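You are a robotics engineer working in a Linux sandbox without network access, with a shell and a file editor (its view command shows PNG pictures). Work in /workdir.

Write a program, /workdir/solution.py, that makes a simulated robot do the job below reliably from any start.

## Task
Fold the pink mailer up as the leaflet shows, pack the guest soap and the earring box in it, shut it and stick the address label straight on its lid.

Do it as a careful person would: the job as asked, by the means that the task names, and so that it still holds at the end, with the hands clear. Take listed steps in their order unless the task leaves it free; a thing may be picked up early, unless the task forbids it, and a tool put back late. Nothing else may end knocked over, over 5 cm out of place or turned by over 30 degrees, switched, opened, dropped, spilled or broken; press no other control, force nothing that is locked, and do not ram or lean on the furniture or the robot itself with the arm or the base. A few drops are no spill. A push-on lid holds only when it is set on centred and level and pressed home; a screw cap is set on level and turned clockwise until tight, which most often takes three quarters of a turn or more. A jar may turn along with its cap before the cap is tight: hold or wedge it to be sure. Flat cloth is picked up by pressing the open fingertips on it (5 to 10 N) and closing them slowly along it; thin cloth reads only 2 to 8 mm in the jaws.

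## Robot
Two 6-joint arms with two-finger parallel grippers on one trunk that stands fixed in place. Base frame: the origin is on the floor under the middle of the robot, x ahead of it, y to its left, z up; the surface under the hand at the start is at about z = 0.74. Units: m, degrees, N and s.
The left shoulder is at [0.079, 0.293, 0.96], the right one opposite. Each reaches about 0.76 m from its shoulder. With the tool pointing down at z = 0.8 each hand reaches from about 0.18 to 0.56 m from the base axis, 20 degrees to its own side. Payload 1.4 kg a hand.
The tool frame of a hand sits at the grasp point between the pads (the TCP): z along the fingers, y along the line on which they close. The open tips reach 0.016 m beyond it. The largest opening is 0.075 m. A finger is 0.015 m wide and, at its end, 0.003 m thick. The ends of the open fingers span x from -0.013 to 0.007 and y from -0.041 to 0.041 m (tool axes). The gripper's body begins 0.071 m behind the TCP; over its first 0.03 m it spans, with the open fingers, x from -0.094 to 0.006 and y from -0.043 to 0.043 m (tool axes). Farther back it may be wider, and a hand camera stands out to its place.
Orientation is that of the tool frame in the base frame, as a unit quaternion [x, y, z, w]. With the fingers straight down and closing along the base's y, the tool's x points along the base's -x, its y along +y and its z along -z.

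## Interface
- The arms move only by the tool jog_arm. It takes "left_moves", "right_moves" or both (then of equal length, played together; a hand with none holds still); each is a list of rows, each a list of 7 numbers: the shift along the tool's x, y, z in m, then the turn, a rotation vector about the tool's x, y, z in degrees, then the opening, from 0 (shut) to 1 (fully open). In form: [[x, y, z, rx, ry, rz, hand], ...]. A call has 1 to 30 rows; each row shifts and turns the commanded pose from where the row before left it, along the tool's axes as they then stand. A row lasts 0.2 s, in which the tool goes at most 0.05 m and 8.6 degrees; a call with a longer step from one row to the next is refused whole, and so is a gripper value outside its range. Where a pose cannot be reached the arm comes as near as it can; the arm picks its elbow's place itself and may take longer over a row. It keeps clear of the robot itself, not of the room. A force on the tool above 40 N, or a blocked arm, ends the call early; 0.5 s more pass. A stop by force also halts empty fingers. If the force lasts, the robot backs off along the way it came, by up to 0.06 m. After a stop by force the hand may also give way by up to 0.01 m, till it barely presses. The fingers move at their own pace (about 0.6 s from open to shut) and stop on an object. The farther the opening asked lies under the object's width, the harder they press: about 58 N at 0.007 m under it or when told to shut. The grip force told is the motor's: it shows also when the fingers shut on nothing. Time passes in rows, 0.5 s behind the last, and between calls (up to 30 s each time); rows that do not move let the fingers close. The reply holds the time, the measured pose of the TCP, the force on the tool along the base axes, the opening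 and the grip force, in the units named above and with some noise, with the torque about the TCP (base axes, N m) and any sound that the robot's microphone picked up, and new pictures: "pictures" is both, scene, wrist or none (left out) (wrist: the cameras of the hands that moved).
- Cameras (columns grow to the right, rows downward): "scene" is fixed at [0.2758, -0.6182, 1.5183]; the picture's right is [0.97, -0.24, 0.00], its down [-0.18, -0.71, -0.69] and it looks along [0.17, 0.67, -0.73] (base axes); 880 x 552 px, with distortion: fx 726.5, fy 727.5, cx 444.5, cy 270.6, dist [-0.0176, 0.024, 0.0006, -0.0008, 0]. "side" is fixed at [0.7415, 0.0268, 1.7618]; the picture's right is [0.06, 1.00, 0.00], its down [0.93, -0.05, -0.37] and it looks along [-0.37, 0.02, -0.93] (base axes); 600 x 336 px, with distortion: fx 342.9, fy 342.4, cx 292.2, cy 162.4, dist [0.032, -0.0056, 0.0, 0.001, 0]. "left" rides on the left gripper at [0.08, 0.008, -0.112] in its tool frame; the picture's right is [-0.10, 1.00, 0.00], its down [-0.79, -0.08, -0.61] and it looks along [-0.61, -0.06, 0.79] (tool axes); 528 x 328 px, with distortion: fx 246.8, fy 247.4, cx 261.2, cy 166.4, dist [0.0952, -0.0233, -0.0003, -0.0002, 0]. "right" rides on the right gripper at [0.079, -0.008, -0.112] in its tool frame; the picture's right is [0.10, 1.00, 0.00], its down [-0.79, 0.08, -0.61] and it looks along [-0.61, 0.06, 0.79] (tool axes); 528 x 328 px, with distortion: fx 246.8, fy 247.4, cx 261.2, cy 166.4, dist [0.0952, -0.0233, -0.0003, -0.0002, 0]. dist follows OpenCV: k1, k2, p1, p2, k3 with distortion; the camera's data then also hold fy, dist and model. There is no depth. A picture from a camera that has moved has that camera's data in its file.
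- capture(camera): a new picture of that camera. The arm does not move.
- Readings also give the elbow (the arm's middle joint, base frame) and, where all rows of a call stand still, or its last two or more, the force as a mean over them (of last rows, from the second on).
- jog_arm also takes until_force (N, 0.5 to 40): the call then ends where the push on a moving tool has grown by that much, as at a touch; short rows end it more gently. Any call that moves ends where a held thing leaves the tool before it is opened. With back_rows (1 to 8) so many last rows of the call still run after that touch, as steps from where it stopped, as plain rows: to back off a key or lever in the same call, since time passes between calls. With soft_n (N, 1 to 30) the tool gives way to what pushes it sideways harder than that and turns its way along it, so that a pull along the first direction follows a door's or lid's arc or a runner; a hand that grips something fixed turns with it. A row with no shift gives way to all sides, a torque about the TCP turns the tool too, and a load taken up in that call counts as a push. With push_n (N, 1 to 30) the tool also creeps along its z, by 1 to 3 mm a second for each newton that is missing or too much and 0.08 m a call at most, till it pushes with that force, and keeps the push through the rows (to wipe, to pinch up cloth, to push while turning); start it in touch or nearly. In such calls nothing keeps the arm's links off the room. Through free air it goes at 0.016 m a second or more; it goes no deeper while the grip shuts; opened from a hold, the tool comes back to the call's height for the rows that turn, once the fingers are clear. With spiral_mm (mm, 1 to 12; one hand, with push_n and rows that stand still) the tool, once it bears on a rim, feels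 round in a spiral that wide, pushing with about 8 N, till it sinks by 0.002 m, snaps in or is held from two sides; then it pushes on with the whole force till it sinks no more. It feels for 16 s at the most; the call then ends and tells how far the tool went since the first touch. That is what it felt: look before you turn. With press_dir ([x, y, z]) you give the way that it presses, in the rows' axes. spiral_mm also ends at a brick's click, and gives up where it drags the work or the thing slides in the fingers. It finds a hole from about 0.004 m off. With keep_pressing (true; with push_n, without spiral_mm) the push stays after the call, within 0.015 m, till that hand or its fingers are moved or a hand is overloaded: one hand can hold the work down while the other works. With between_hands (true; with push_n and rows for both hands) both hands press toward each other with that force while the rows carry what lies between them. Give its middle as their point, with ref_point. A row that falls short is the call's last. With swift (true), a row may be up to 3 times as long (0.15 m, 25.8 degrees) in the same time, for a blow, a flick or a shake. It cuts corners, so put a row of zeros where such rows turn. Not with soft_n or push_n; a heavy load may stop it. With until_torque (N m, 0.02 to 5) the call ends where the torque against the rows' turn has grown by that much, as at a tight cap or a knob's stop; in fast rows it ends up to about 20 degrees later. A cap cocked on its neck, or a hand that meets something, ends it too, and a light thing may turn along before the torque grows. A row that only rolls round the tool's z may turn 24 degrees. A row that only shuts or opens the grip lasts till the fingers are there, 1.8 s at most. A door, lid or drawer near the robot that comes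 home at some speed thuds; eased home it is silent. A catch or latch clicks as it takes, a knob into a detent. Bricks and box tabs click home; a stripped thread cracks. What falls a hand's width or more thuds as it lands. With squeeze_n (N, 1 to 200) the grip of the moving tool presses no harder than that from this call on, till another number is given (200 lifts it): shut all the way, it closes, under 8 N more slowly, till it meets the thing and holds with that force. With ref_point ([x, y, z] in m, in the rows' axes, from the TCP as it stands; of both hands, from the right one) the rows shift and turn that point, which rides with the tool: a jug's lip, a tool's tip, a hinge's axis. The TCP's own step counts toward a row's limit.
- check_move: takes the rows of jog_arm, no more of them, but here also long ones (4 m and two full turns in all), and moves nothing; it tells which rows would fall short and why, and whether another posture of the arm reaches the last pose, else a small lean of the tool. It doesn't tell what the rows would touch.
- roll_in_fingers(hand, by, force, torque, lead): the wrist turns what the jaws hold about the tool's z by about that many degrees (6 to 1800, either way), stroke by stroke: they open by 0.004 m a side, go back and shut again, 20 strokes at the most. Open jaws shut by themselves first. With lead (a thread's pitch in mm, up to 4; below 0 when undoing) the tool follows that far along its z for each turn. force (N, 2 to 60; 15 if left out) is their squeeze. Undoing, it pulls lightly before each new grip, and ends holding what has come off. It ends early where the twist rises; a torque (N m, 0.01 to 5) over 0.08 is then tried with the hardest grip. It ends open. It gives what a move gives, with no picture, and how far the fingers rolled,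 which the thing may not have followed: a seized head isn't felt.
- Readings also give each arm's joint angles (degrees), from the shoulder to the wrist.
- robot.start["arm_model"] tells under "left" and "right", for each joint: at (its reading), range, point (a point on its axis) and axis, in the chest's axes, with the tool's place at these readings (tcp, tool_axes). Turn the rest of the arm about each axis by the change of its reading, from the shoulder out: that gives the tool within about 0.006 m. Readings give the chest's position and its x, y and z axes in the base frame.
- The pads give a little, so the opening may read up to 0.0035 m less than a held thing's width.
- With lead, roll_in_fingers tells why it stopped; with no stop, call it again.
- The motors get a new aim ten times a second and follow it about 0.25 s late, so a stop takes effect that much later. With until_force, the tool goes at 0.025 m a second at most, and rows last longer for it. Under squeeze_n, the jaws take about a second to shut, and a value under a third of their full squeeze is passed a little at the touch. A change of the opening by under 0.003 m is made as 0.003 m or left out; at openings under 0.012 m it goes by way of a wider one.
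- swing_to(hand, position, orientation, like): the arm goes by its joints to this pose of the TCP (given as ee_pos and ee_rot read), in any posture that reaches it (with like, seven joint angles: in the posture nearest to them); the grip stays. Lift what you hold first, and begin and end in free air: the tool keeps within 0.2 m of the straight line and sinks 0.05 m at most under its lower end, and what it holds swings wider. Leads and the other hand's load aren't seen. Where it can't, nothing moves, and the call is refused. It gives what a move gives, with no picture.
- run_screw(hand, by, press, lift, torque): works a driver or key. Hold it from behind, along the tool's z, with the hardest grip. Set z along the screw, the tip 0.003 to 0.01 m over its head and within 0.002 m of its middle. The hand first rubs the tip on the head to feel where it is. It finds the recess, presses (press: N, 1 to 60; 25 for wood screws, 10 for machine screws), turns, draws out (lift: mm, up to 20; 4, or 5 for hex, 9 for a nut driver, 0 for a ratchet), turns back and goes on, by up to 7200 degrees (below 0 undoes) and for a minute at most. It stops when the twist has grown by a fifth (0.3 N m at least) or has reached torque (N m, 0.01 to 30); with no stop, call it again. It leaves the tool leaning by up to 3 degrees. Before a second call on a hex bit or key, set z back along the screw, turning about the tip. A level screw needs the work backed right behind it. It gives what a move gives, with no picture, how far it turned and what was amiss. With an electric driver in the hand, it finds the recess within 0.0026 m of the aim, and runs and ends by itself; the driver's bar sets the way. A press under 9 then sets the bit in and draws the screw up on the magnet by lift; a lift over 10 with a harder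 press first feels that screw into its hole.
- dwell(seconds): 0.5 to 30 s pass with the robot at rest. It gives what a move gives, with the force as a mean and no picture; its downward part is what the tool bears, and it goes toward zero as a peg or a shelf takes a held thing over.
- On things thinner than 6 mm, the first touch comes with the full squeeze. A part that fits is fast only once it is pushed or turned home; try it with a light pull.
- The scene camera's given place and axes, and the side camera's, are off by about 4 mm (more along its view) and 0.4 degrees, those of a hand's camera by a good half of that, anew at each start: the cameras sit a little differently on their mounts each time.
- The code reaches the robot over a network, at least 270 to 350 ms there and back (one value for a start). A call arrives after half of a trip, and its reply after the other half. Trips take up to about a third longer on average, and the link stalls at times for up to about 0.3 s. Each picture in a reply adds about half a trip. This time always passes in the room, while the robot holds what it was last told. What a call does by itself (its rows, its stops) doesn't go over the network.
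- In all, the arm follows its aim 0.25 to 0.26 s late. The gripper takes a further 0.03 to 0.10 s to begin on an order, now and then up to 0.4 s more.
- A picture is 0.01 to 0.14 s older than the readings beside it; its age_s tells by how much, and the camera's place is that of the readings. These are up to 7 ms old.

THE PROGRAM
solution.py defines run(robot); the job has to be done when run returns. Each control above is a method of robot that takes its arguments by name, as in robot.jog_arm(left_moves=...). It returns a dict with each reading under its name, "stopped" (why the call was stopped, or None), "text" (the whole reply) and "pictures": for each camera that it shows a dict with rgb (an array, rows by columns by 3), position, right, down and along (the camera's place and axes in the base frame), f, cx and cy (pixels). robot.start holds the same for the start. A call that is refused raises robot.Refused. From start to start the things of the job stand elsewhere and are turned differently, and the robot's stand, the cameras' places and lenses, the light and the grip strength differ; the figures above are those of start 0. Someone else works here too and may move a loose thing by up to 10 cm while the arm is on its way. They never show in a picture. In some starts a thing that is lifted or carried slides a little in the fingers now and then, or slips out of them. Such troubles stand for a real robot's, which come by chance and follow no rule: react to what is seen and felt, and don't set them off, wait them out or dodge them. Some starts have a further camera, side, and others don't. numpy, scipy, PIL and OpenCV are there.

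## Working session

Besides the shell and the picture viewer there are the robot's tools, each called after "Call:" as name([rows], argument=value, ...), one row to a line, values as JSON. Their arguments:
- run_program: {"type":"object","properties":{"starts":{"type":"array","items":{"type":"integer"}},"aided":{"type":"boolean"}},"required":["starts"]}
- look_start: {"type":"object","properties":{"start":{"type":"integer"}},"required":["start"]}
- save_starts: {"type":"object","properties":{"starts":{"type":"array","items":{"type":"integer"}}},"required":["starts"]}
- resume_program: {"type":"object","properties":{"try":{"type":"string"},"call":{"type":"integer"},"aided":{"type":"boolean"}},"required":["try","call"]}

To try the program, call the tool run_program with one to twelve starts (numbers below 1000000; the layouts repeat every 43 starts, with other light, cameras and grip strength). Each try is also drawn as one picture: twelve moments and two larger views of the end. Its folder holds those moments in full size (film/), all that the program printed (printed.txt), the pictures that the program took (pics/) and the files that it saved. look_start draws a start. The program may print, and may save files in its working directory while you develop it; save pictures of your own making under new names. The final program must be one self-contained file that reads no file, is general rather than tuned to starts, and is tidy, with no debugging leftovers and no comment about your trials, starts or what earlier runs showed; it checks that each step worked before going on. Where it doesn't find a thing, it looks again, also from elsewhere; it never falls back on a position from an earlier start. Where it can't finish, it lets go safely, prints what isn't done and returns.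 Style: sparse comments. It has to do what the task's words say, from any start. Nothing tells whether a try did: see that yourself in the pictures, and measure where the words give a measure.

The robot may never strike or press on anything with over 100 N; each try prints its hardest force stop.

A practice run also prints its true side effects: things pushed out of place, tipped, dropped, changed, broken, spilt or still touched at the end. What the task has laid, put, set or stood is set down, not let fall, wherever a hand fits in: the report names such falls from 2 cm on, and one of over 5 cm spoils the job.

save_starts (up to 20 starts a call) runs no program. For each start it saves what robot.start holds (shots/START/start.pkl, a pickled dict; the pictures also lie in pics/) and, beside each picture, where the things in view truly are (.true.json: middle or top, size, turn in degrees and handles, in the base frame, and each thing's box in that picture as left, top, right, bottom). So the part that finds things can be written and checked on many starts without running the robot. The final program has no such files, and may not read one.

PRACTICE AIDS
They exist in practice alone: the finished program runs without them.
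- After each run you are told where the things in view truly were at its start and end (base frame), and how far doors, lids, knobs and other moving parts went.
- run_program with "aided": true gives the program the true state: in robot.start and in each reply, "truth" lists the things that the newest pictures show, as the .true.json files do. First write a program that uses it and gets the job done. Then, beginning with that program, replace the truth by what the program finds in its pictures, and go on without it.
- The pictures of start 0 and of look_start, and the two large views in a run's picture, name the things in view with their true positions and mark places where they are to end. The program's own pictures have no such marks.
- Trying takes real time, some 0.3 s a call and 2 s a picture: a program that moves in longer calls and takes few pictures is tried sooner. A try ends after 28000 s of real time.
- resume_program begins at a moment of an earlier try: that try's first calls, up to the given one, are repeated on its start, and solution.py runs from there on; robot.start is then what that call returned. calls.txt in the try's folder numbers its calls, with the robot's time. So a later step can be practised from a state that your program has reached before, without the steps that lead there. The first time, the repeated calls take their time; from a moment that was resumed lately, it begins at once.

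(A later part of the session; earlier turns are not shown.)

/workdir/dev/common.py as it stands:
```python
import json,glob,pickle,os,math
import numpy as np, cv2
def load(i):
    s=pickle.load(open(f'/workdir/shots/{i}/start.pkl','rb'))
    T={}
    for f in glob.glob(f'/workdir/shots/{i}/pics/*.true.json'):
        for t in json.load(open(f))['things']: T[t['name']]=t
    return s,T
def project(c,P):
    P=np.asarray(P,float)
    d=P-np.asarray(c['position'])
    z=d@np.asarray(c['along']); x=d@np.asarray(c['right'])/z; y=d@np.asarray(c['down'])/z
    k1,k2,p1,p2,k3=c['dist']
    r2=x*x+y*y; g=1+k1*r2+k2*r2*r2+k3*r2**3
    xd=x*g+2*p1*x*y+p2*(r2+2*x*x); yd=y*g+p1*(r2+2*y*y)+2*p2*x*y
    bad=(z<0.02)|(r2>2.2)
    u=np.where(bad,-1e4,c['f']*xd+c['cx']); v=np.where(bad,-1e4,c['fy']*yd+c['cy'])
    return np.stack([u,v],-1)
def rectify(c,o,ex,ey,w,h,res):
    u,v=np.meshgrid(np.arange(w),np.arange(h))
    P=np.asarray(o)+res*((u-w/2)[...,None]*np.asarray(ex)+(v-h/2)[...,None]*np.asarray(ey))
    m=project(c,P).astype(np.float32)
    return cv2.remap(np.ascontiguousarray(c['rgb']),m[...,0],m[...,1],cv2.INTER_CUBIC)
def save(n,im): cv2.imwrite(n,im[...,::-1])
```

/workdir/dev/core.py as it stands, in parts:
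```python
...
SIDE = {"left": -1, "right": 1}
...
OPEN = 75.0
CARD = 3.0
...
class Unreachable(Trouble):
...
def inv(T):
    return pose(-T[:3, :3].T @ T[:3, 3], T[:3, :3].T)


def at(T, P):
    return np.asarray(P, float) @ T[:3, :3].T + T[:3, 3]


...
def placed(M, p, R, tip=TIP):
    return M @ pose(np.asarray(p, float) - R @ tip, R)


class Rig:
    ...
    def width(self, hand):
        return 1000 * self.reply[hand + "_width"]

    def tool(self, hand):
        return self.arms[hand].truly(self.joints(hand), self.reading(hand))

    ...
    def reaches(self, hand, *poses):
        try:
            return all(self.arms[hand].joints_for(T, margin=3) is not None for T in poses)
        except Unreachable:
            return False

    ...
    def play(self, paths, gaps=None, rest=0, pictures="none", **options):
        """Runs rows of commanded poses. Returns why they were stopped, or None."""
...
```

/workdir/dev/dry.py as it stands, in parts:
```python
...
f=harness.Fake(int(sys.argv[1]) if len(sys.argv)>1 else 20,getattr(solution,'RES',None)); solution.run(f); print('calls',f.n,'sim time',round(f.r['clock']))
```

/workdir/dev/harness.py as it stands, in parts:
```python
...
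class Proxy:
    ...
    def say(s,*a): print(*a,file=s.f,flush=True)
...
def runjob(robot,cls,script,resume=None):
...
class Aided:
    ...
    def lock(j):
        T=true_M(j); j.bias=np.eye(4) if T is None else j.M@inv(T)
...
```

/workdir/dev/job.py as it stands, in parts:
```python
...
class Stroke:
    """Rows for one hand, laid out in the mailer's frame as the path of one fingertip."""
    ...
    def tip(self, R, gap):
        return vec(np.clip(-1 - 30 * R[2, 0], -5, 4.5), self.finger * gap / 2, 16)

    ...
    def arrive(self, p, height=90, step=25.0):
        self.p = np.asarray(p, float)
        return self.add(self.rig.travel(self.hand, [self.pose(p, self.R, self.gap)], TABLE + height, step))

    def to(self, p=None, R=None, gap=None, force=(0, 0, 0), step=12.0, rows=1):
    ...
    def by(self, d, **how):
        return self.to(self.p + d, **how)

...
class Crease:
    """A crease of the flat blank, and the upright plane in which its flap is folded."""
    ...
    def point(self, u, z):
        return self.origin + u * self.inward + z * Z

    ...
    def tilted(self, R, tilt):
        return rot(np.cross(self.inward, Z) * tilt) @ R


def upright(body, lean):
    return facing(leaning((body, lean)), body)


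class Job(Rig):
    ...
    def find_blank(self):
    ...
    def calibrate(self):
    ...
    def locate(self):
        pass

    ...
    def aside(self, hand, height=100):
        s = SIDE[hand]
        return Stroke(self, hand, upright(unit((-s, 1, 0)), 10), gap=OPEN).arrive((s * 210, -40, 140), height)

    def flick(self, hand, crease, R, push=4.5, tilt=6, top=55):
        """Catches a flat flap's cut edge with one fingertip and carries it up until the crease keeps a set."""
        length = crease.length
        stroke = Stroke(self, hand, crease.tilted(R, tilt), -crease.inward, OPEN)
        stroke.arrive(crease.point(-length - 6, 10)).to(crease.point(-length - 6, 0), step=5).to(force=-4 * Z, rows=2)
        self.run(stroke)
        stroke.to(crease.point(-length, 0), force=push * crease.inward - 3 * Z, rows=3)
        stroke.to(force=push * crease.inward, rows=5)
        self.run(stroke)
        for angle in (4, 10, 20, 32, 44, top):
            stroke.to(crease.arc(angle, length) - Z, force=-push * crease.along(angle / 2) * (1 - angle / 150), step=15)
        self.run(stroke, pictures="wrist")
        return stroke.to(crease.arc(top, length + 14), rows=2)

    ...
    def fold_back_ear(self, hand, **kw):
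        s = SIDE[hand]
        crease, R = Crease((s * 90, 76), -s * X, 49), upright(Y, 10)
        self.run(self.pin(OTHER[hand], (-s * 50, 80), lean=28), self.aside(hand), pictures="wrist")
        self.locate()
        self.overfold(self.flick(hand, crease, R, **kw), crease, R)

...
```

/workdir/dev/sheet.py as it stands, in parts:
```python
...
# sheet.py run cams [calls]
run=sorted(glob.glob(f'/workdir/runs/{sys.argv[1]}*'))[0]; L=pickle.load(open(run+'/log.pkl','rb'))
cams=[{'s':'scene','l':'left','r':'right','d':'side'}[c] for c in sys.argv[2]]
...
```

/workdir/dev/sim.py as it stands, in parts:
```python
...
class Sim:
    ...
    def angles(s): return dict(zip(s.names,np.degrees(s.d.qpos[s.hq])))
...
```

```bash
cd /workdir && cat >> dev/job.py <<'EOF'

    def pinch_side(self, hand, squeeze=8, force=15):
        s = SIDE[hand]
        crease, R = Crease((s * 161.1, 20), -s * X, 60), upright(Y, 0)
        stroke = Stroke(self, hand, crease.tilted(R, 2), crease.inward, 74).arrive(crease.point(9, 14))
        self.run(stroke.to(crease.point(9, CARD), step=6).to(force=-Z * force, rows=2))
        self.play({}, {hand: 0}, squeeze_n=squeeze)
        stroke.gap = self.width(hand)
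        stroke.p = at(inv(self.M) @ self.tool(hand), stroke.tip(stroke.R, stroke.gap))
        stroke.to(R=crease.tilted(R, -40), force=-Z * force)
        stroke.gaps = [0] * len(stroke.gaps)
        self.run(stroke, pictures="wrist")
        self.run(stroke.by(Z, gap=OPEN).by(Z * 45, step=22), squeeze_n=200)
EOF
cat > solution.py <<'EOF'
import sys; sys.path.insert(0,'/workdir/dev')
from harness import *
from job import *
RES=None
class J(Aided,Job): pass
def script(j):
    j.find_blank(); j.calibrate(); j.lock()
    A=lambda n:j.robot.A.get(n,0)
    def attempt(f,*a,**k):
        try: f(*a,**k)
        except Unreachable as e: j.robot.say('UNREACH',f.__name__,a)
    attempt(j.fold_back_ear,'left'); attempt(j.fold_back_ear,'right',tilt=3,push=5.5); attempt(j.fold_front,'left')
    if A('front')>55:
        j.angles['front']=A('front'); attempt(j.fold_front_ear,'left')
    attempt(j.lift_side,'left'); j.locate(); j.run(j.aside('left')); attempt(j.pinch_side,'right')
    if A('left back ear')>60: attempt(j.raise_back,'left')
def run(robot): runjob(robot,J,script,RES)
EOF
cat > dev/show.py <<'EOF'
"show.py RUN [regex]: log lines with only the angles that changed"
import sys,glob,re
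for d in sorted(glob.glob(f'/workdir/runs/{sys.argv[1]}*')):
    print('==',d.split('/')[-1]); last={}
    for l in open(d+'/log.txt'):
        l=l.rstrip(); now=dict(re.findall(r' ([A-Za-z]{1,3})=(-?\d+)',l))
        if re.match(r'\d+ \d+s',l):
            ch=' '.join(f'{k}={now.get(k,0)}' for k in sorted({*now,*last}) if abs(int(now.get(k,0))-int(last.get(k,0)))>1)
            l=re.sub(r' [A-Za-z]{1,3}=-?\d+','',l); l=re.sub(r'(-?\d+\.\d?)(?=[ \]])',lambda m:str(round(float(m.group(1)))),l); l=re.sub(r'\[ +','[',re.sub(' +',' ',l))+' '+ch
            if len(sys.argv)<3 or re.search(sys.argv[2],l) or 'STOP' in l or '!!' in l: print(l[:230]); last={**{k:last.get(k,0) for k in last},**{k:now.get(k,0) for k in {*now,*last} if f'{k}=' in ch}}
        else: print(l[:230])
EOF
sed -i "s/^short=lambda n:.*/short=lambda n:(''.join(w[0] for w in n.split()).upper()+('g' if 'wing' in n else '')) if ' ' in n else n[0].upper()/" dev/harness.py; cat dev/dry.py; for s in 20 18 38 33 4 13; do python3 dev/dry.py $s 2>&1 | tail -5; grep -c . /tmp/dry/log.txt; grep UNREACH /tmp/dry/log.txt; done
```

```text
import sys,os; sys.path.insert(0,'/workdir/dev'); sys.path.insert(0,'/workdir')
os.makedirs('/tmp/dry',exist_ok=True); os.chdir('/tmp/dry')
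import solution, harness
f=harness.Fake(int(sys.argv[1]) if len(sys.argv)>1 else 20,getattr(solution,'RES',None)); solution.run(f); print('calls',f.n,'sim time',round(f.r['clock']))
call 15 clearance (29, 'body', 'finger', 5)
call 16 clearance (38, 'body', 'finger', 0)
call 17 clearance (44, 'body', 'body', 13)
call 18 clearance (44, 'body', 'body', 0)
calls 33 sim time 105
35
UNREACH pinch_side ('right',)
call 22 clearance (56, 'fore', 'trunk', 0)
call 23 clearance (40, 'fore', 'trunk', 6)
call 24 clearance (41, 'fore', 'trunk', 0)
call 25 clearance (56, 'fore', 'trunk', 4)
calls 35 sim time 110
36
call 19 clearance (51, 'fore', 'trunk', 3)
call 20 clearance (56, 'fore', 'trunk', 0)
call 21 clearance (58, 'fore', 'trunk', 7)
call 22 clearance (58, 'fore', 'trunk', 0)
calls 31 sim time 99
33
UNREACH fold_back_ear ('left',)
call 9 clearance (28, 'body', 'finger', 5)
call 10 clearance (36, 'body', 'finger', 0)
call 11 clearance (43, 'body', 'body', 13)
call 12 clearance (42, 'body', 'finger', 0)
calls 25 sim time 78
28
UNREACH fold_back_ear ('left',)
UNREACH lift_side ('left',)
call 11 clearance (27, 'body', 'finger', 5)
call 12 clearance (35, 'body', 'finger', 0)
call 13 clearance (42, 'body', 'body', 13)
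call 14 clearance (42, 'body', 'finger', 0)
calls 29 sim time 94
32
UNREACH fold_back_ear ('left',)
UNREACH pinch_side ('right',)
call 17 clearance (42, 'body', 'body', 13)
call 18 clearance (42, 'body', 'body', 0)
call 26 clearance (53, 'fore', 'trunk', 5)
call 32 clearance (53, 'fore', 'trunk', 3)
calls 35 sim time 110
36
```

```bash
cd /workdir && python3 - <<'EOF'
s=open('dev/job.py').read()
s=s.replace("""    def flick(self""","""    def stance(self, hand, crease, body, lean, *keys):
        \"\"\"Tool axes for work on a crease: leaning along it no more than it takes to reach the keys (u, z, tilt).\"\"\"
        for lean in range(lean, 40, 3):
            R = upright(body, lean)
            if self.reaches(hand, *(placed(self.M, crease.point(u, z), crease.tilted(R, tilt)) for u, z, tilt in keys)):
                return R
        raise Unreachable("a flap is out of reach")

    def flick(self""")
s=s.replace("crease, R = Crease((s * 90, 76), -s * X, 49), upright(Y, 10)","crease = Crease((s * 90, 76), -s * X, 49)\n        R = self.stance(hand, crease, Y, 3, (30, 50, 0), (60, 5, 20))")
s=s.replace("""crease, R = Crease((s * 161.1, 20), -s * X, 60), upright(Y, 0)
        self.run(self.pin""","""crease = Crease((s * 161.1, 20), -s * X, 60)
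        R = self.stance(hand, crease, Y, 0, (15, 60, 0))
        self.run(self.pin""")
s=s.replace("""crease, R = Crease((s * 161.1, 20), -s * X, 60), upright(Y, 0)
        stroke""","""crease = Crease((s * 161.1, 0), -s * X, 60)
        R = self.stance(hand, crease, Y, 0, (-15, 60, -42))
        stroke""")
open('dev/job.py','w').write(s)
EOF
for s in 20 18 38 33 4 13; do python3 dev/dry.py $s 2>&1 | grep -E "\((-?[0-9]|1[0-9]|2[0-4])," ;  grep -E "UNREACH|Error" /tmp/dry/log.txt; done
```

```text
(no output)
```

Call:
run_program(starts=[20,18,38,33,13], aided=true)

```text
start 20: the program ran to its end; ended at 135 s after 38 calls; force stops 0; side effects: order mailer is still touched; order mailer left back ear is still touched; picture: runs/022_start20/film.png
truly, at the start (base frame, m): pink mailer middle [0.438, 0.045, 0.741], turned -86.0 degrees; guest soap middle [0.679, 0.22, 0.749], turned 51.0 degrees; pink mailer inside top [0.442, 0.046, 0.743], turned -86.0 degrees; earring box middle [0.375, 0.306, 0.749], turned -77.0 degrees; address label middle [0.61, -0.24, 0.815], turned -64.0 degrees; pink mailer right front ear middle [0.365, -0.073, 0.741], turned to -0.0 degrees (shut 90.0, open 0.0); pink mailer front wall middle [0.356, 0.04, 0.741], turned to 0.0 degrees (shut 90.0, open 0.0); pink mailer left front ear middle [0.349, 0.152, 0.741], turned to -0.0 degrees (shut 90.0, open 0.0); pink mailer left inner wall middle [0.424, 0.236, 0.741], turned to -0.0 degrees (shut 90.0, open 0.0); pink mailer left wall top middle [0.426, 0.203, 0.741], turned to -0.0 degrees (shut 90.0, open 0.0); pink mailer left outer wall middle [0.429, 0.169, 0.741], turned to -0.0 degrees (shut 90.0, open 0.0); pink mailer right outer wall middle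 [0.446, -0.078, 0.741], turned to -0.0 degrees (shut 90.0, open 0.0); pink mailer right wall top middle [0.449, -0.112, 0.741], turned to -0.0 degrees (shut 90.0, open 0.0); pink mailer right inner wall middle [0.451, -0.145, 0.741], turned to -0.0 degrees (shut 90.0, open 0.0); pink mailer left back ear middle [0.51, 0.163, 0.741], turned to 0.0 degrees (shut 90.0, open 0.0); pink mailer right back ear middle [0.526, -0.061, 0.741], turned to 0.0 degrees (shut 90.0, open 0.0)
truly, at the end (base frame, m): pink mailer middle [0.42, 0.042, 0.741], turned -80.0 degrees; guest soap middle [0.679, 0.22, 0.749], turned 51.0 degrees; pink mailer inside top [0.424, 0.043, 0.743], turned -80.0 degrees; earring box middle [0.323, 0.332, 0.749], turned -76.0 degrees; address label middle [0.61, -0.24, 0.815], turned -64.0 degrees; pink mailer left back ear middle [0.466, 0.14, 0.777], turned to 91.6 degrees (shut 90.0, open 0.0); pink mailer right outer wall middle [0.441, -0.08, 0.742], turned to 0.8 degrees (shut 90.0, open 0.0); pink mailer right back ear middle [0.496, -0.035, 0.777], turned to 92.9 degrees (shut 90.0, open 0.0); pink mailer left outer wall middle [0.399, 0.164, 0.741], turned to -0.0 degrees (shut 90.0, open 0.0); pink mailer right wall top middle [0.447, -0.114, 0.742], turned to 0.4 degrees (shut 90.0, open 0.0); pink mailer left lid wing middle [0.542, 0.169, 0.806], turned to 0.0 degrees (shut 90.0, open 0.0); pink mailer right front ear middle [0.36, -0.083, 0.742], turned to 1.1 degrees (shut 90.0, open 0.0); pink mailer back wall middle [0.495, 0.055, 0.759], turned to 35.3 degrees (shut 90.0, open 0.0); pink mailer left wall top middle [0.393, 0.198, 0.742], turned to 6.2 degrees (shut 90.0, open 0.0); pink mailer front wall middle [0.339, 0.028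, 0.742], turned to 0.8 degrees (shut 90.0, open 0.0); pink mailer right inner wall middle [0.452, -0.146, 0.746], turned to 5.5 degrees (shut 90.0, open 0.0)
truly, parts that move: pink mailer right front ear turns from 90 (shut) to 0 (open) degrees: -0 at the start, -0 to 1.1 on the way, 1.1 at the end; pink mailer front wall turns from 90 (shut) to 0 (open) degrees: 0 at the start, 0 to 0.8 on the way, 0.8 at the end; pink mailer left front ear turns from 90 (shut) to 0 (open) degrees: -0 at the start, -0 to -0 on the way, -0 at the end; pink mailer left inner wall turns from 90 (shut) to 0 (open) degrees: -0 at the start, -0 to 16.3 on the way, 1.5 at the end; pink mailer left wall top turns from 90 (shut) to 0 (open) degrees: -0 at the start, -0 to 24 on the way, 6.2 at the end; pink mailer left outer wall turns from 90 (shut) to 0 (open) degrees: -0 at the start, -0 to 3.1 on the way, -0 at the end; pink mailer right outer wall turns from 90 (shut) to 0 (open) degrees: -0 at the start, -0 to 0.8 on the way, 0.8 at the end; pink mailer right wall top turns from 90 (shut) to 0 (open) degrees: -0 at the start, -0 to 0.4 on the way, 0.4 at the end

start 18: the program ran to its end; ended at 134 s after 38 calls; force stops 0; side effects: order mailer is still touched; order mailer left back ear is still touched; picture: runs/022_start18/film.png
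truly, at the start (base frame, m): pink mailer middle [0.361, -0.016, 0.741], turned -96.0 degrees; guest soap middle [0.591, 0.206, 0.749], turned 6.0 degrees; pink mailer inside top [0.365, -0.017, 0.743], turned -96.0 degrees; earring box middle [0.331, 0.255, 0.749], turned -107.0 degrees; address label middle [0.414, -0.447, 0.815], turned -123.0 degrees; pink mailer right outer wall middle [0.348, -0.14, 0.741], turned to -0.0 degrees (shut 90.0, open 0.0); pink mailer left front ear middle [0.293, 0.104, 0.741], turned to -0.0 degrees (shut 90.0, open 0.0); pink mailer right front ear middle [0.269, -0.12, 0.741], turned to -0.0 degrees (shut 90.0, open 0.0); pink mailer right wall top middle [0.344, -0.173, 0.741], turned to -0.0 degrees (shut 90.0, open 0.0); pink mailer left outer wall middle [0.374, 0.107, 0.741], turned to -0.0 degrees (shut 90.0, open 0.0); pink mailer right inner wall middle [0.341, -0.206, 0.741], turned to -0.0 degrees (shut 90.0, open 0.0); pink mailer left wall top middle [0.378, 0.141, 0.741], turned to -0.0 degrees (shut 90.0, open 0.0); pink mailer front wall middle [0.28, -0.008, 0.741], turned to 0.0 degrees (shut 90.0, open 0.0); pink mailer left inner wall middle [0.381, 0.174, 0.741], turned to -0.0 degrees (shut 90.0, open 0.0); pink mailer right back ear middle [0.429, -0.137, 0.741], turned to 0.0 degrees (shut 90.0, open 0.0); pink mailer left back ear middle [0.453, 0.087, 0.741], turned to 0.0 degrees (shut 90.0, open 0.0)
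truly, at the end (base frame, m): pink mailer middle [0.347, -0.014, 0.741], turned -89.0 degrees; guest soap middle [0.591, 0.206, 0.749], turned 6.0 degrees; pink mailer inside top [0.351, -0.014, 0.743], turned -89.0 degrees; earring box middle [0.331, 0.255, 0.749], turned -107.0 degrees; address label middle [0.414, -0.447, 0.815], turned -123.0 degrees; pink mailer left back ear middle [0.406, 0.077, 0.777], turned to 90.3 degrees (shut 90.0, open 0.0); pink mailer right outer wall middle [0.35, -0.138, 0.742], turned to 0.8 degrees (shut 90.0, open 0.0); pink mailer right back ear middle [0.424, -0.125, 0.759], turned to 1.2 degrees (shut 90.0, open 0.0); pink mailer right wall top middle [0.351, -0.172, 0.742], turned to -0.1 degrees (shut 90.0, open 0.0); pink mailer left outer wall middle [0.343, 0.11, 0.742], turned to 0.3 degrees (shut 90.0, open 0.0); pink mailer right front ear middle [0.269, -0.129, 0.742], turned to 1.2 degrees (shut 90.0, open 0.0); pink mailer left lid wing middle [0.485, 0.094, 0.807], turned to 0.0 degrees (shut 90.0, open 0.0); pink mailer left wall top middle [0.343, 0.144, 0.742], turned to -0.3 degrees (shut 90.0, open 0.0); pink mailer back wall middle [0.423, -0.012, 0.76], turned to 36.0 degrees (shut 90.0, open 0.0); pink mailer right inner wall middle [0.351, -0.205, 0.743], turned to 0.1 degrees (shut 90.0, open 0.0); pink mailer front wall middle [0.265, -0.016, 0.742], turned to 0.0 degrees (shut 90.0, open 0.0)
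truly, parts that move: pink mailer right outer wall turns from 90 (shut) to 0 (open) degrees: -0 at the start, -0 to 0.8 on the way, 0.8 at the end; pink mailer left front ear turns from 90 (shut) to 0 (open) degrees: -0 at the start, -0 to -0 on the way, 0 at the end; pink mailer right front ear turns from 90 (shut) to 0 (open) degrees: -0 at the start, -0 to 1.2 on the way, 1.2 at the end; pink mailer right wall top turns from 90 (shut) to 0 (open) degrees: -0 at the start, -0.2 to 0.2 on the way, -0.1 at the end; pink mailer left outer wall turns from 90 (shut) to 0 (open) degrees: -0 at the start, -0 to 0.6 on the way, 0.3 at the end; pink mailer right inner wall turns from 90 (shut) to 0 (open) degrees: -0 at the start, -0 to 0.8 on the way, 0.1 at the end; pink mailer left wall top turns from 90 (shut) to 0 (open) degrees: -0 at the start, -0.3 to -0 on the way, -0.3 at the end; pink mailer front wall turns from 90 (shut) to 0 (open) degrees: 0 at the start, 0 to 0 on the way, 0 at the end

start 38: the program ran to its end; ended at 116 s after 35 calls; force stops 0; side effects: none; picture: runs/022_start38/film.png
truly, at the start (base frame, m): pink mailer middle [0.406, -0.068, 0.741], turned -104.0 degrees; guest soap middle [0.48, 0.338, 0.749], turned 26.0 degrees; pink mailer inside top [0.41, -0.069, 0.743], turned -104.0 degrees; earring box middle [0.352, 0.186, 0.749], turned -13.0 degrees; address label middle [0.466, -0.411, 0.815], turned -104.0 degrees; pink mailer right outer wall middle [0.375, -0.188, 0.741], turned to -0.0 degrees (shut 90.0, open 0.0); pink mailer right wall top middle [0.367, -0.221, 0.741], turned to -0.0 degrees (shut 90.0, open 0.0); pink mailer right front ear middle [0.3, -0.157, 0.741], turned to -0.0 degrees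 (shut 90.0, open 0.0); pink mailer right inner wall middle [0.359, -0.253, 0.741], turned to -0.0 degrees (shut 90.0, open 0.0); pink mailer right back ear middle [0.456, -0.197, 0.741], turned to 0.0 degrees (shut 90.0, open 0.0); pink mailer left inner wall middle [0.454, 0.117, 0.741], turned to -0.0 degrees (shut 90.0, open 0.0); pink mailer left front ear middle [0.357, 0.061, 0.741], turned to -0.0 degrees (shut 90.0, open 0.0); pink mailer front wall middle [0.327, -0.048, 0.741], turned to 0.0 degrees (shut 90.0, open 0.0); pink mailer left wall top middle [0.446, 0.085, 0.741], turned to -0.0 degrees (shut 90.0, open 0.0); pink mailer back wall middle [0.486, -0.089, 0.741], turned to -0.0 degrees (shut 90.0, open 0.0); pink mailer left outer wall middle [0.437, 0.052, 0.741], turned to -0.0 degrees (shut 90.0, open 0.0)
truly, at the end (base frame, m): pink mailer middle [0.407, -0.067, 0.742], turned -106.0 degrees; guest soap middle [0.48, 0.338, 0.749], turned 26.0 degrees; pink mailer inside top [0.411, -0.068, 0.743], turned -106.0 degrees; earring box middle [0.352, 0.186, 0.749], turned -13.0 degrees; address label middle [0.466, -0.411, 0.815], turned -104.0 degrees; pink mailer right wall top middle [0.365, -0.219, 0.742], turned to 0.3 degrees (shut 90.0, open 0.0); pink mailer right inner wall middle [0.356, -0.251, 0.742], turned to -0.1 degrees (shut 90.0, open 0.0); pink mailer right outer wall middle [0.374, -0.186, 0.742], turned to -0.0 degrees (shut 90.0, open 0.0); pink mailer right front ear middle [0.299, -0.154, 0.742], turned to -0.0 degrees (shut 90.0, open 0.0); pink mailer right back ear middle [0.461, -0.175, 0.764], turned to 91.0 degrees (shut 90.0, open 0.0); pink mailer left inner wall middle [0.458, 0.117, 0.744], turned to -0.1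 degrees (shut 90.0, open 0.0); pink mailer left wall top middle [0.449, 0.085, 0.742], turned to 3.5 degrees (shut 90.0, open 0.0); pink mailer left outer wall middle [0.44, 0.053, 0.742], turned to -0.0 degrees (shut 90.0, open 0.0); pink mailer left front ear middle [0.359, 0.063, 0.742], turned to -0.0 degrees (shut 90.0, open 0.0); pink mailer right lid wing middle [0.536, -0.211, 0.742], turned to 0.0 degrees (shut 90.0, open 0.0); pink mailer front wall middle [0.328, -0.045, 0.742], turned to 1.1 degrees (shut 90.0, open 0.0)
truly, parts that move: pink mailer right outer wall turns from 90 (shut) to 0 (open) degrees: -0 at the start, -0 to -0 on the way, -0 at the end; pink mailer right wall top turns from 90 (shut) to 0 (open) degrees: -0 at the start, -0 to 0.3 on the way, 0.3 at the end; pink mailer right front ear turns from 90 (shut) to 0 (open) degrees: -0 at the start, -0 to -0 on the way, -0 at the end; pink mailer right inner wall turns from 90 (shut) to 0 (open) degrees: -0 at the start, -0.1 to -0 on the way, -0.1 at the end; pink mailer right back ear turns from 90 (shut) to 0 (open) degrees: 0 at the start, 0 to 172 on the way, 91 at the end; pink mailer left inner wall turns from 90 (shut) to 0 (open) degrees: -0 at the start, -0.1 to 15 on the way, -0.1 at the end; pink mailer left front ear turns from 90 (shut) to 0 (open) degrees: -0 at the start, -0 to -0 on the way, -0 at the end; pink mailer front wall turns from 90 (shut) to 0 (open) degrees: 0 at the start, 0 to 1.1 on the way, 1.1 at the end

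start 33: the program ran to its end; ended at 113 s after 32 calls; force stops 0; side effects: order mailer is still touched; picture: runs/022_start33/film.png
truly, at the start (base frame, m): pink mailer middle [0.454, -0.019, 0.741], turned -108.0 degrees; guest soap middle [0.618, 0.146, 0.749], turned 142.0 degrees; pink mailer inside top [0.458, -0.02, 0.743], turned -108.0 degrees; earring box middle [0.434, 0.263, 0.749], turned 1.0 degrees; address label middle [0.415, -0.459, 0.815], turned -81.0 degrees; pink mailer left front ear middle [0.412, 0.113, 0.741], turned to -0.0 degrees (shut 90.0, open 0.0); pink mailer front wall middle [0.377, 0.006, 0.741], turned to 0.0 degrees (shut 90.0, open 0.0); pink mailer right front ear middle [0.343, -0.101, 0.741], turned to -0.0 degrees (shut 90.0, open 0.0); pink mailer left outer wall middle [0.493, 0.099, 0.741], turned to -0.0 degrees (shut 90.0, open 0.0); pink mailer left wall top middle [0.503, 0.131, 0.741], turned to -0.0 degrees (shut 90.0, open 0.0); pink mailer right wall top middle [0.406, -0.169, 0.741], turned to -0.0 degrees (shut 90.0, open 0.0); pink mailer right inner wall middle [0.396, -0.201, 0.741], turned to -0.0 degrees (shut 90.0, open 0.0); pink mailer right outer wall middle [0.416, -0.137, 0.741], turned to -0.0 degrees (shut 90.0, open 0.0); pink mailer left inner wall middle [0.513, 0.163, 0.741], turned to -0.0 degrees (shut 90.0, open 0.0); pink mailer left back ear middle [0.566, 0.063, 0.741], turned to 0.0 degrees (shut 90.0, open 0.0); pink mailer right back ear middle [0.497, -0.151, 0.741], turned to 0.0 degrees (shut 90.0, open 0.0)
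truly, at the end (base frame, m): pink mailer middle [0.454, -0.019, 0.741], turned -110.0 degrees; guest soap middle [0.618, 0.146, 0.749], turned 142.0 degrees; pink mailer inside top [0.458, -0.02, 0.743], turned -110.0 degrees; earring box middle [0.434, 0.263, 0.749], turned 1.0 degrees; address label middle [0.415, -0.459, 0.815], turned -81.0 degrees; pink mailer right outer wall middle [0.412, -0.136, 0.742], turned to 0.0 degrees (shut 90.0, open 0.0); pink mailer right back ear middle [0.5, -0.13, 0.764], turned to 92.5 degrees (shut 90.0, open 0.0); pink mailer right wall top middle [0.401, -0.168, 0.742], turned to -0.0 degrees (shut 90.0, open 0.0); pink mailer right front ear middle [0.34, -0.098, 0.742], turned to 0.0 degrees (shut 90.0, open 0.0); pink mailer back wall middle [0.532, -0.047, 0.741], turned to -0.0 degrees (shut 90.0, open 0.0); pink mailer right inner wall middle [0.39, -0.198, 0.746], turned to 9.1 degrees (shut 90.0, open 0.0); pink mailer front wall middle [0.377, 0.009, 0.742], turned to 1.0 degrees (shut 90.0, open 0.0); pink mailer right lid wing middle [0.572, -0.172, 0.742], turned to 0.0 degrees (shut 90.0, open 0.0); pink mailer left inner wall middle [0.519, 0.161, 0.742], turned to -0.0 degrees (shut 90.0, open 0.0); pink mailer left wall top middle [0.508, 0.13, 0.742], turned to -0.0 degrees (shut 90.0, open 0.0); pink mailer lid middle [0.607, -0.074, 0.742], turned to 0.0 degrees (shut 90.0, open 0.0)
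truly, parts that move: pink mailer left front ear turns from 90 (shut) to 0 (open) degrees: -0 at the start, -0 to -0 on the way, 0 at the end; pink mailer front wall turns from 90 (shut) to 0 (open) degrees: 0 at the start, 0 to 1.1 on the way, 1 at the end; pink mailer right front ear turns from 90 (shut) to 0 (open) degrees: -0 at the start, -0 to -0 on the way, 0 at the end; pink mailer left outer wall turns from 90 (shut) to 0 (open) degrees: -0 at the start, -0 to -0 on the way, 0 at the end; pink mailer left wall top turns from 90 (shut) to 0 (open) degrees: -0 at the start, -0 to -0 on the way, -0 at the end; pink mailer right wall top turns from 90 (shut) to 0 (open) degrees: -0 at the start, -0 to 0.2 on the way, -0 at the end; pink mailer right inner wall turns from 90 (shut) to 0 (open) degrees: -0 at the start, -0 to 9.1 on the way, 9.1 at the end; pink mailer right outer wall turns from 90 (shut) to 0 (open) degrees: -0 at the start, -0 to -0 on the way, 0 at the end

start 13: the program ran to its end; ended at 131 s after 38 calls; force stops 0; side effects: order mailer is still touched; order mailer left back ear is still touched; picture: runs/022_start13/film.png
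truly, at the start (base frame, m): pink mailer middle [0.351, 0.052, 0.741], turned -112.0 degrees; guest soap middle [0.466, 0.409, 0.749], turned 110.0 degrees; pink mailer inside top [0.354, 0.051, 0.743], turned -112.0 degrees; earring box middle [0.607, 0.202, 0.749], turned 167.0 degrees; address label middle [0.523, -0.252, 0.815], turned -118.0 degrees; pink mailer left front ear middle [0.317, 0.186, 0.741], turned to -0.0 degrees (shut 90.0, open 0.0); pink mailer left outer wall middle [0.396, 0.167, 0.741], turned to -0.0 degrees (shut 90.0, open 0.0); pink mailer left wall top middle [0.409, 0.199, 0.741], turned to -0.0 degrees (shut 90.0, open 0.0); pink mailer left inner wall middle [0.421, 0.23, 0.741], turned to -0.0 degrees (shut 90.0, open 0.0); pink mailer front wall middle [0.275, 0.082, 0.741], turned to 0.0 degrees (shut 90.0, open 0.0); pink mailer left back ear middle [0.467, 0.127, 0.741], turned to 0.0 degrees (shut 90.0, open 0.0); pink mailer right front ear middle [0.234, -0.023, 0.741], turned to -0.0 degrees (shut 90.0, open 0.0); pink mailer right outer wall middle [0.305, -0.063, 0.741], turned to -0.0 degrees (shut 90.0, open 0.0); pink mailer right wall top middle [0.292, -0.095, 0.741], turned to -0.0 degrees (shut 90.0, open 0.0); pink mailer right inner wall middle [0.28, -0.125, 0.741], turned to -0.0 degrees (shut 90.0, open 0.0); pink mailer back wall middle [0.427, 0.022, 0.741], turned to -0.0 degrees (shut 90.0, open 0.0)
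truly, at the end (base frame, m): pink mailer middle [0.343, 0.059, 0.741], turned -106.0 degrees; guest soap middle [0.466, 0.409, 0.749], turned 110.0 degrees; pink mailer inside top [0.347, 0.058, 0.743], turned -106.0 degrees; earring box middle [0.607, 0.202, 0.749], turned 167.0 degrees; address label middle [0.523, -0.252, 0.815], turned -118.0 degrees; pink mailer left back ear middle [0.44, 0.123, 0.77], turned to 93.1 degrees (shut 90.0, open 0.0); pink mailer right outer wall middle [0.308, -0.06, 0.742], turned to 0.7 degrees (shut 90.0, open 0.0); pink mailer right back ear middle [0.391, -0.047, 0.77], turned to 92.9 degrees (shut 90.0, open 0.0); pink mailer left outer wall middle [0.378, 0.178, 0.742], turned to 0.1 degrees (shut 90.0, open 0.0); pink mailer left wall top middle [0.388, 0.211, 0.742], turned to 6.1 degrees (shut 90.0, open 0.0); pink mailer right wall top middle [0.299, -0.092, 0.742], turned to 0.0 degrees (shut 90.0, open 0.0); pink mailer back wall middle [0.421, 0.036, 0.748], turned to 11.9 degrees (shut 90.0, open 0.0); pink mailer right front ear middle [0.234, -0.026, 0.742], turned to 1.0 degrees (shut 90.0, open 0.0); pink mailer front wall middle [0.265, 0.082, 0.742], turned to 0.1 degrees (shut 90.0, open 0.0); pink mailer left inner wall middle [0.397, 0.242, 0.747], turned to 1.9 degrees (shut 90.0, open 0.0); pink mailer right inner wall middle [0.29, -0.124, 0.743], turned to 0.0 degrees (shut 90.0, open 0.0)
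truly, parts that move: pink mailer left front ear turns from 90 (shut) to 0 (open) degrees: -0 at the start, -0 to -0 on the way, 0 at the end; pink mailer left outer wall turns from 90 (shut) to 0 (open) degrees: -0 at the start, -0 to 2 on the way, 0.1 at the end; pink mailer left wall top turns from 90 (shut) to 0 (open) degrees: -0 at the start, -0 to 24.5 on the way, 6.1 at the end; pink mailer left inner wall turns from 90 (shut) to 0 (open) degrees: -0 at the start, -0 to 17.1 on the way, 1.9 at the end; pink mailer front wall turns from 90 (shut) to 0 (open) degrees: 0 at the start, 0 to 0.1 on the way, 0.1 at the end; pink mailer left back ear turns from 90 (shut) to 0 (open) degrees: 0 at the start, 0 to 172 on the way, 93.1 at the end; pink mailer right front ear turns from 90 (shut) to 0 (open) degrees: -0 at the start, -0 to 1 on the way, 1 at the end; pink mailer right outer wall turns from 90 (shut) to 0 (open) degrees: -0 at the start, -0 to 0.7 on the way, 0.7 at the end
```

```bash
cd /workdir && python3 dev/show.py 022 "flick|overfold:1(7[89]|8)|pinch|raise" | cut -c1-130
```

```text
== 022_start13
6 22s flick:160 l[-107 76 6] F[0 -1 6] w75 M(10,-12,-2) 
7 24s flick:163 l[-101 76 6] F[-2 5 4] w75 M(10,-12,-2) 
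8 26s flick:166 l[-83 76 42] F[-3 1 0] w75 M(10,-12,-2) LBE=46
10 34s overfold:179 l[-42 74 15] F[-3 5 11] w35 M(10,-12,-2) LBE=172
11 36s overfold:182 l[-100 76 73] F[0 1 -2] w35 M(10,-12,-2) LBE=93
13 46s flick:160 r[110 77 4] F[3 -2 9] w74 M(10,-12,-2) 
14 48s flick:163 r[97 76 6] F[5 -1 5] w75 M(10,-12,-2) 
15 50s flick:166 r[80 76 43] F[6 -3 1] w75 M(10,-12,-2) RBE=51
17 58s overfold:179 r[44 77 15 ] F[3 1 13] w35 M(10,-12,-2) RBE=172
18 60s overfold:182 r[98 81 75] F[-3 4 -1] w35 M(10,-12,-2) RBE=93
20 70s flick:160 l[-48 -87 7] F[-2 2 14] w75 M(10,-12,-2) LBE=0
21 72s flick:163 l[-47 -80 7] F[-1 -6 6] w75 M(10,-12,-2) 
22 74s flick:166 l[-46 -39 58] F[0 -2 -1] w75 M(9,-10,-3) LBE=93
24 81s overfold:179 l[-47 0 11] F[0 -5 10] w36 M(9,-9,-3) 
25 84s overfold:182 l[-42 -63 89] F[0 3 -1] w35 M(9,-9,-3) LBE=0
27 92s flick:160 l[-188 20 5] F[0 -1 3] w75 M(10,-12,-2) LBE=93
28 95s flick:163 l[-181 20 5] F[-2 -3 0] w75 M(10,-12,-2) 
29 97s flick:166 l[-164 19 51] F[-4 0 -1] w75 M(10,-12,-2) LI=17 LT=24 LW=2
32 106s pinch_side:255 r[190 3 64] F[1 1 1] w74 M(10,-12,-2) !! right hand out of reac: row 18 (row 18: the arm would meet the rob
33 111s pinch_side:256 r[188 4 63 ] F[1 0 -1] w0 M(10,-12,-2) 
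34 113s pinch_side:261 r[188 -14 54] F[6 3 8] w0 M(10,-12,-2) !! right hand out of reac: row 6 (row 6: the arm would meet the robo
35 116s pinch_side:262 r[195 6 112] F[-1 0 -3] w75 M(10,-12,-2) !! right hand out of reac: row 8 (row 8: joint 4 at its end (1 is 
36 122s raise_back:226 l[-206 -38 140] F[0 2 -1] w75 r[57 14 8] F[1 -2 14] w0 M(10,-12,-2) LBE=0
37 128s raise_back:230 l[-90 86 34 ] F[1 6 2] w3 M(9,-12,-2) LBE=91 LI=0
38 131s raise_back:233 l[-92 28 41] F[-1 5 1] w2 M(8,-24,5) B=12 LBE=93 LI=2
wall 634
== 022_start18
6 22s flick:160 l[-109 76 7] F[0 0 9] w75 M(-10,-1,2) 
7 24s flick:163 l[-106 76 7] F[-6 0 6] w75 M(-10,-1,2) 
8 27s flick:166 l[-83 76 43] F[-3 -4 -2] w75 M(-10,-1,2) LBE=42
10 34s overfold:179 l[-43 75 16] F[-3 2 14] w35 M(-10,-1,2) LBE=172
11 36s overfold:182 l[-100 79 73] F[1 0 -2] w35 M(-10,-1,2) LBE=93
13 46s flick:160 r[107 76 2] F[2 -4 1] w75 M(-10,-1,2) 
14 48s flick:163 r[97 78 3 ] F[4 2 0] w75 M(-10,-1,2) 
15 51s flick:166 r[70 78 40] F[0 1 -2] w75 M(-10,-1,2) 
17 58s overfold:179 r[44 76 11] F[1 0 1] w35 M(-10,-1,2) 
18 61s overfold:182 r[100 79 74] F[0 0 -4] w35 M(-10,-1,2) 
20 70s flick:160 l[-49 -84 8] F[-5 -3 15] w75 M(-10,-1,2) LBE=0
21 72s flick:163 l[-49 -81 7] F[-4 -4 12] w75 M(-10,-1,2) 
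22 75s flick:166 l[-45 -37 57] F[-1 -2 -1] w75 M(-11,1,1) 
24 82s overfold:179 l[-51 0 11] F[-4 -7 14] w35 M(-11,1,1) LBE=93
25 84s overfold:182 l[-43 -63 89] F[0 0 -2] w35 M(-11,1,1) LBE=0
27 92s flick:160 l[-191 18 6] F[-1 -4 4] w75 M(-10,-1,2) LBE=93
28 95s flick:163 l[-182 18 6] F[-4 -3 4] w75 M(-10,-1,2) 
29 97s flick:166 l[-152 21 51] F[-1 1 -1] w75 M(-7,0,1) 
32 108s pinch_side:255 r[194 1 0] F[0 1 9] w74 M(-10,-1,2) LBE=0
33 114s pinch_side:256 r[194 1 0] F[1 -1 7] w63 M(-9,-1,2) 
34 116s pinch_side:261 r[178 3 12] F[3 -2 10] w40 M(-11,-2,3) 
35 118s pinch_side:262 r[189 0 67 ] F[-1 0 -2] w75 M(-10,-1,3) 
36 124s raise_back:226 l[-206 -39 141] F[0 2 0] w75 r[71 6 5] F[4 -5 18] w0 M(-10,-1,3) 
37 130s raise_back:230 l[-89 86 36] F[3 6 4] w2 M(-10,-1,2) LBE=89
38 133s raise_back:233 l[-98 33 44] F[-3 2 11] w3 M(-13,-15,9) B=36
wall 660
== 022_start20
6 22s flick:160 l[-107 78 5] F[-1 -1 2] w75 M(8,3,-1) 
7 25s flick:163 l[-97 78 6] F[-5 -6 1] w75 M(8,3,-1) 
8 27s flick:166 l[-74 82 45] F[-3 -6 -1] w75 M(8,3,-1) LBE=13
10 34s overfold:179 l[-41 77 12] F[-1 2 6] w35 M(8,3,-1) LBE=172
11 37s overfold:182 l[-101 77 73] F[1 2 -2] w35 M(8,3,-1) LBE=93
13 47s flick:160 r[108 78 6] F[0 -1 7] w75 M(8,3,-1) 
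14 49s flick:163 r[95 79 7] F[7 -8 3] w75 M(8,3,-1) 
15 52s flick:166 r[77 79 46] F[6 -9 1] w75 M(8,3,-1) RBE=53
17 59s overfold:179 r[41 82 17] F[-1 4 11] w35 M(8,3,-1) RBE=172
18 62s overfold:182 r[101 84 75] F[-2 7 0] w36 M(8,3,-1) RBE=93
20 71s flick:160 l[-49 -83 6 ] F[-1 -1 10] w75 M(8,3,-1) LBE=0
21 74s flick:163 l[-50 -80 6] F[-4 -8 8] w75 M(8,3,-1) 
22 76s flick:166 l[-46 -36 58] F[-1 -3 0] w75 M(7,5,-2) LBE=93
24 83s overfold:179 l[-50 0 10] F[-2 -6 6] w36 M(7,5,-2) 
25 86s overfold:182 l[-42 -60 88] F[1 4 -2] w36 M(7,5,-2) LBE=0
27 94s flick:160 l[-191 20 3] F[1 2 3] w75 M(8,3,-1) LBE=93
28 97s flick:163 l[-180 20 4] F[-5 -6 1] w75 M(8,3,-1) 
29 99s flick:166 l[-163 20 51] F[-5 0 -1] w75 M(8,3,-1) LI=16 LT=24 LW=3
32 109s pinch_side:255 r[191 3 2] F[-2 0 14] w74 M(8,3,-1) LBE=0 LI=2 LT=6 LW=0
33 115s pinch_side:256 r[190 3 2] F[0 -2 16] w70 M(9,3,-1) 
34 117s pinch_side:261 r[178 4 24] F[0 -2 17] w57 M(9,3,-1) RI=6
35 119s pinch_side:262 r[182 1 66] F[-2 2 -2] w75 M(14,1,-1) 
36 125s raise_back:226 l[-206 -38 139] F[1 1 0] w75 r[70 6 6] F[3 -5 16] w0 M(14,1,-1) 
37 132s raise_back:230 l[-89 86 33] F[3 5 1] w3 M(8,3,-1) LBE=90 LI=0
38 135s raise_back:233 l[-95 34 45] F[-2 4 8] w3 M(4,-10,6) B=35 LBE=92
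wall 687
== 022_start33
6 21s flick:160 l[-106 79 7] F[-1 -7 6] w75 M(3,-3,-0) 
7 24s flick:163 l[-95 80 9] F[-1 7 5] w75 M(3,-3,-0) 
8 26s flick:166 l[-73 83 49] F[-2 -9 1] w75 M(3,-3,-0) LBE=10
10 33s overfold:179 l[-44 80 15] F[-2 4 12] w35 M(3,-3,-0) LBE=172
11 36s overfold:182 l[-101 82 73] F[0 0 -4] w35 M(3,-3,-0) LBE=93
13 45s flick:160 r[106 76 2] F[2 -3 2] w75 M(3,-3,-0) 
14 48s flick:163 r[96 76 3] F[6 -2 1] w75 M(3,-3,-0) 
15 50s flick:166 r[78 77 43] F[7 -6 0] w75 M(3,-3,-0) RBE=53
17 57s overfold:179 r[41 78 13] F[-1 5 9] w34 M(3,-3,-0) RBE=172
18 60s overfold:182 r[100 80 73] F[-3 5 -2] w35 M(3,-3,-0) RBE=93
20 69s flick:160 l[-48 -84 7] F[0 1 8] w74 M(3,-3,-0) LBE=0
21 72s flick:163 l[-47 -73 8] F[-1 -6 4] w75 M(3,-3,-0) 
22 74s flick:166 l[-46 -35 60] F[0 -5 2] w74 M(2,1,-2) 
24 81s overfold:179 l[-48 1 11] F[-1 -5 7] w35 M(2,1,-2) LBE=93
25 84s overfold:182 l[-44 -63 88] F[0 5 -2] w35 M(2,1,-2) LBE=0
UNREACH lift_side ('left',)
28 95s pinch_side:255 r[193 0 1 ] F[1 -1 12] w74 M(3,-4,-0) 
29 101s pinch_side:256 r[192 0 1] F[-1 -1 13] w69 M(3,-4,-0) 
30 104s pinch_side:261 r[177 -2 17] F[3 -2 11] w42 M(3,-4,-0) RI=9
31 106s pinch_side:262 r[182 -2 67] F[0 0 -3] w75 M(3,-4,-0) 
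32 112s raise_back:226 l[-206 -37 142] F[1 -2 0] w75 r[72 7 5] F[2 -1 13] w0 M(3,-4,-0) 
UNREACH raise_back ('left',)
wall 495
== 022_start38
6 21s flick:160 l[-109 77 4] F[-2 -8 1] w75 M(-1,9,0) 
7 24s flick:163 l[-89 82 9] F[3 8 2] w75 M(-1,9,0) 
8 26s flick:166 l[-72 83 49] F[-2 -8 -1] w75 M(-1,9,0) 
10 33s overfold:179 l[-44 80 9] F[-3 -9 1] w35 M(-1,9,0) 
11 36s overfold:182 l[-101 82 73 ] F[1 4 -2] w35 M(-1,9,0) 
13 45s flick:160 r[107 78 3] F[1 0 1] w75 M(-2,9,0) 
14 48s flick:163 r[96 78 4] F[6 -5 1] w75 M(-2,9,0) RBE=2
15 50s flick:166 r[78 78 41 ] F[3 -1 0] w75 M(-2,9,0) RBE=54
17 57s overfold:179 r[41 76 13 ] F[2 -1 3] w35 M(-2,9,0) RBE=172
18 59s overfold:182 r[99 80 74] F[-2 3 -2] w35 M(-2,9,0) RBE=91
20 68s flick:160 l[-48 -85 6] F[-1 -3 4] w75 M(-2,9,0) 
21 71s flick:163 l[-48 -74 7] F[-3 -7 3] w75 M(-2,10,0) 
22 73s flick:166 l[-45 -36 59] F[-2 -5 0] w75 M(-3,12,-1) 
24 80s overfold:179 l[-50 0 9] F[-1 -2 3] w35 M(-3,12,-1) 
25 83s overfold:182 l[-42 -62 88 ] F[2 4 -2] w35 M(-3,12,-1) 
27 91s flick:160 l[-189 21 4] F[0 -4 2] w75 M(-2,9,0) 
28 93s flick:163 l[-179 20 3] F[-3 8 -2] w75 M(-2,9,0) 
29 96s flick:166 l[-162 20 52] F[-5 -3 0] w75 M(-2,9,0) LI=15 LT=20 LW=8
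32 106s pinch_side:255 r[194 0 0] F[-1 1 11] w74 M(-1,8,0) LI=0 LT=4 LW=0
33 112s pinch_side:256 r[192 0 0 ] F[-1 0 12] w69 M(-0,8,0) 
34 114s pinch_side:261 r[177 0 18] F[1 -3 10] w52 M(-3,9,0) 
35 116s pinch_side:262 r[184 0 68] F[-1 0 -3] w75 M(-1,9,0) 
wall 601
```

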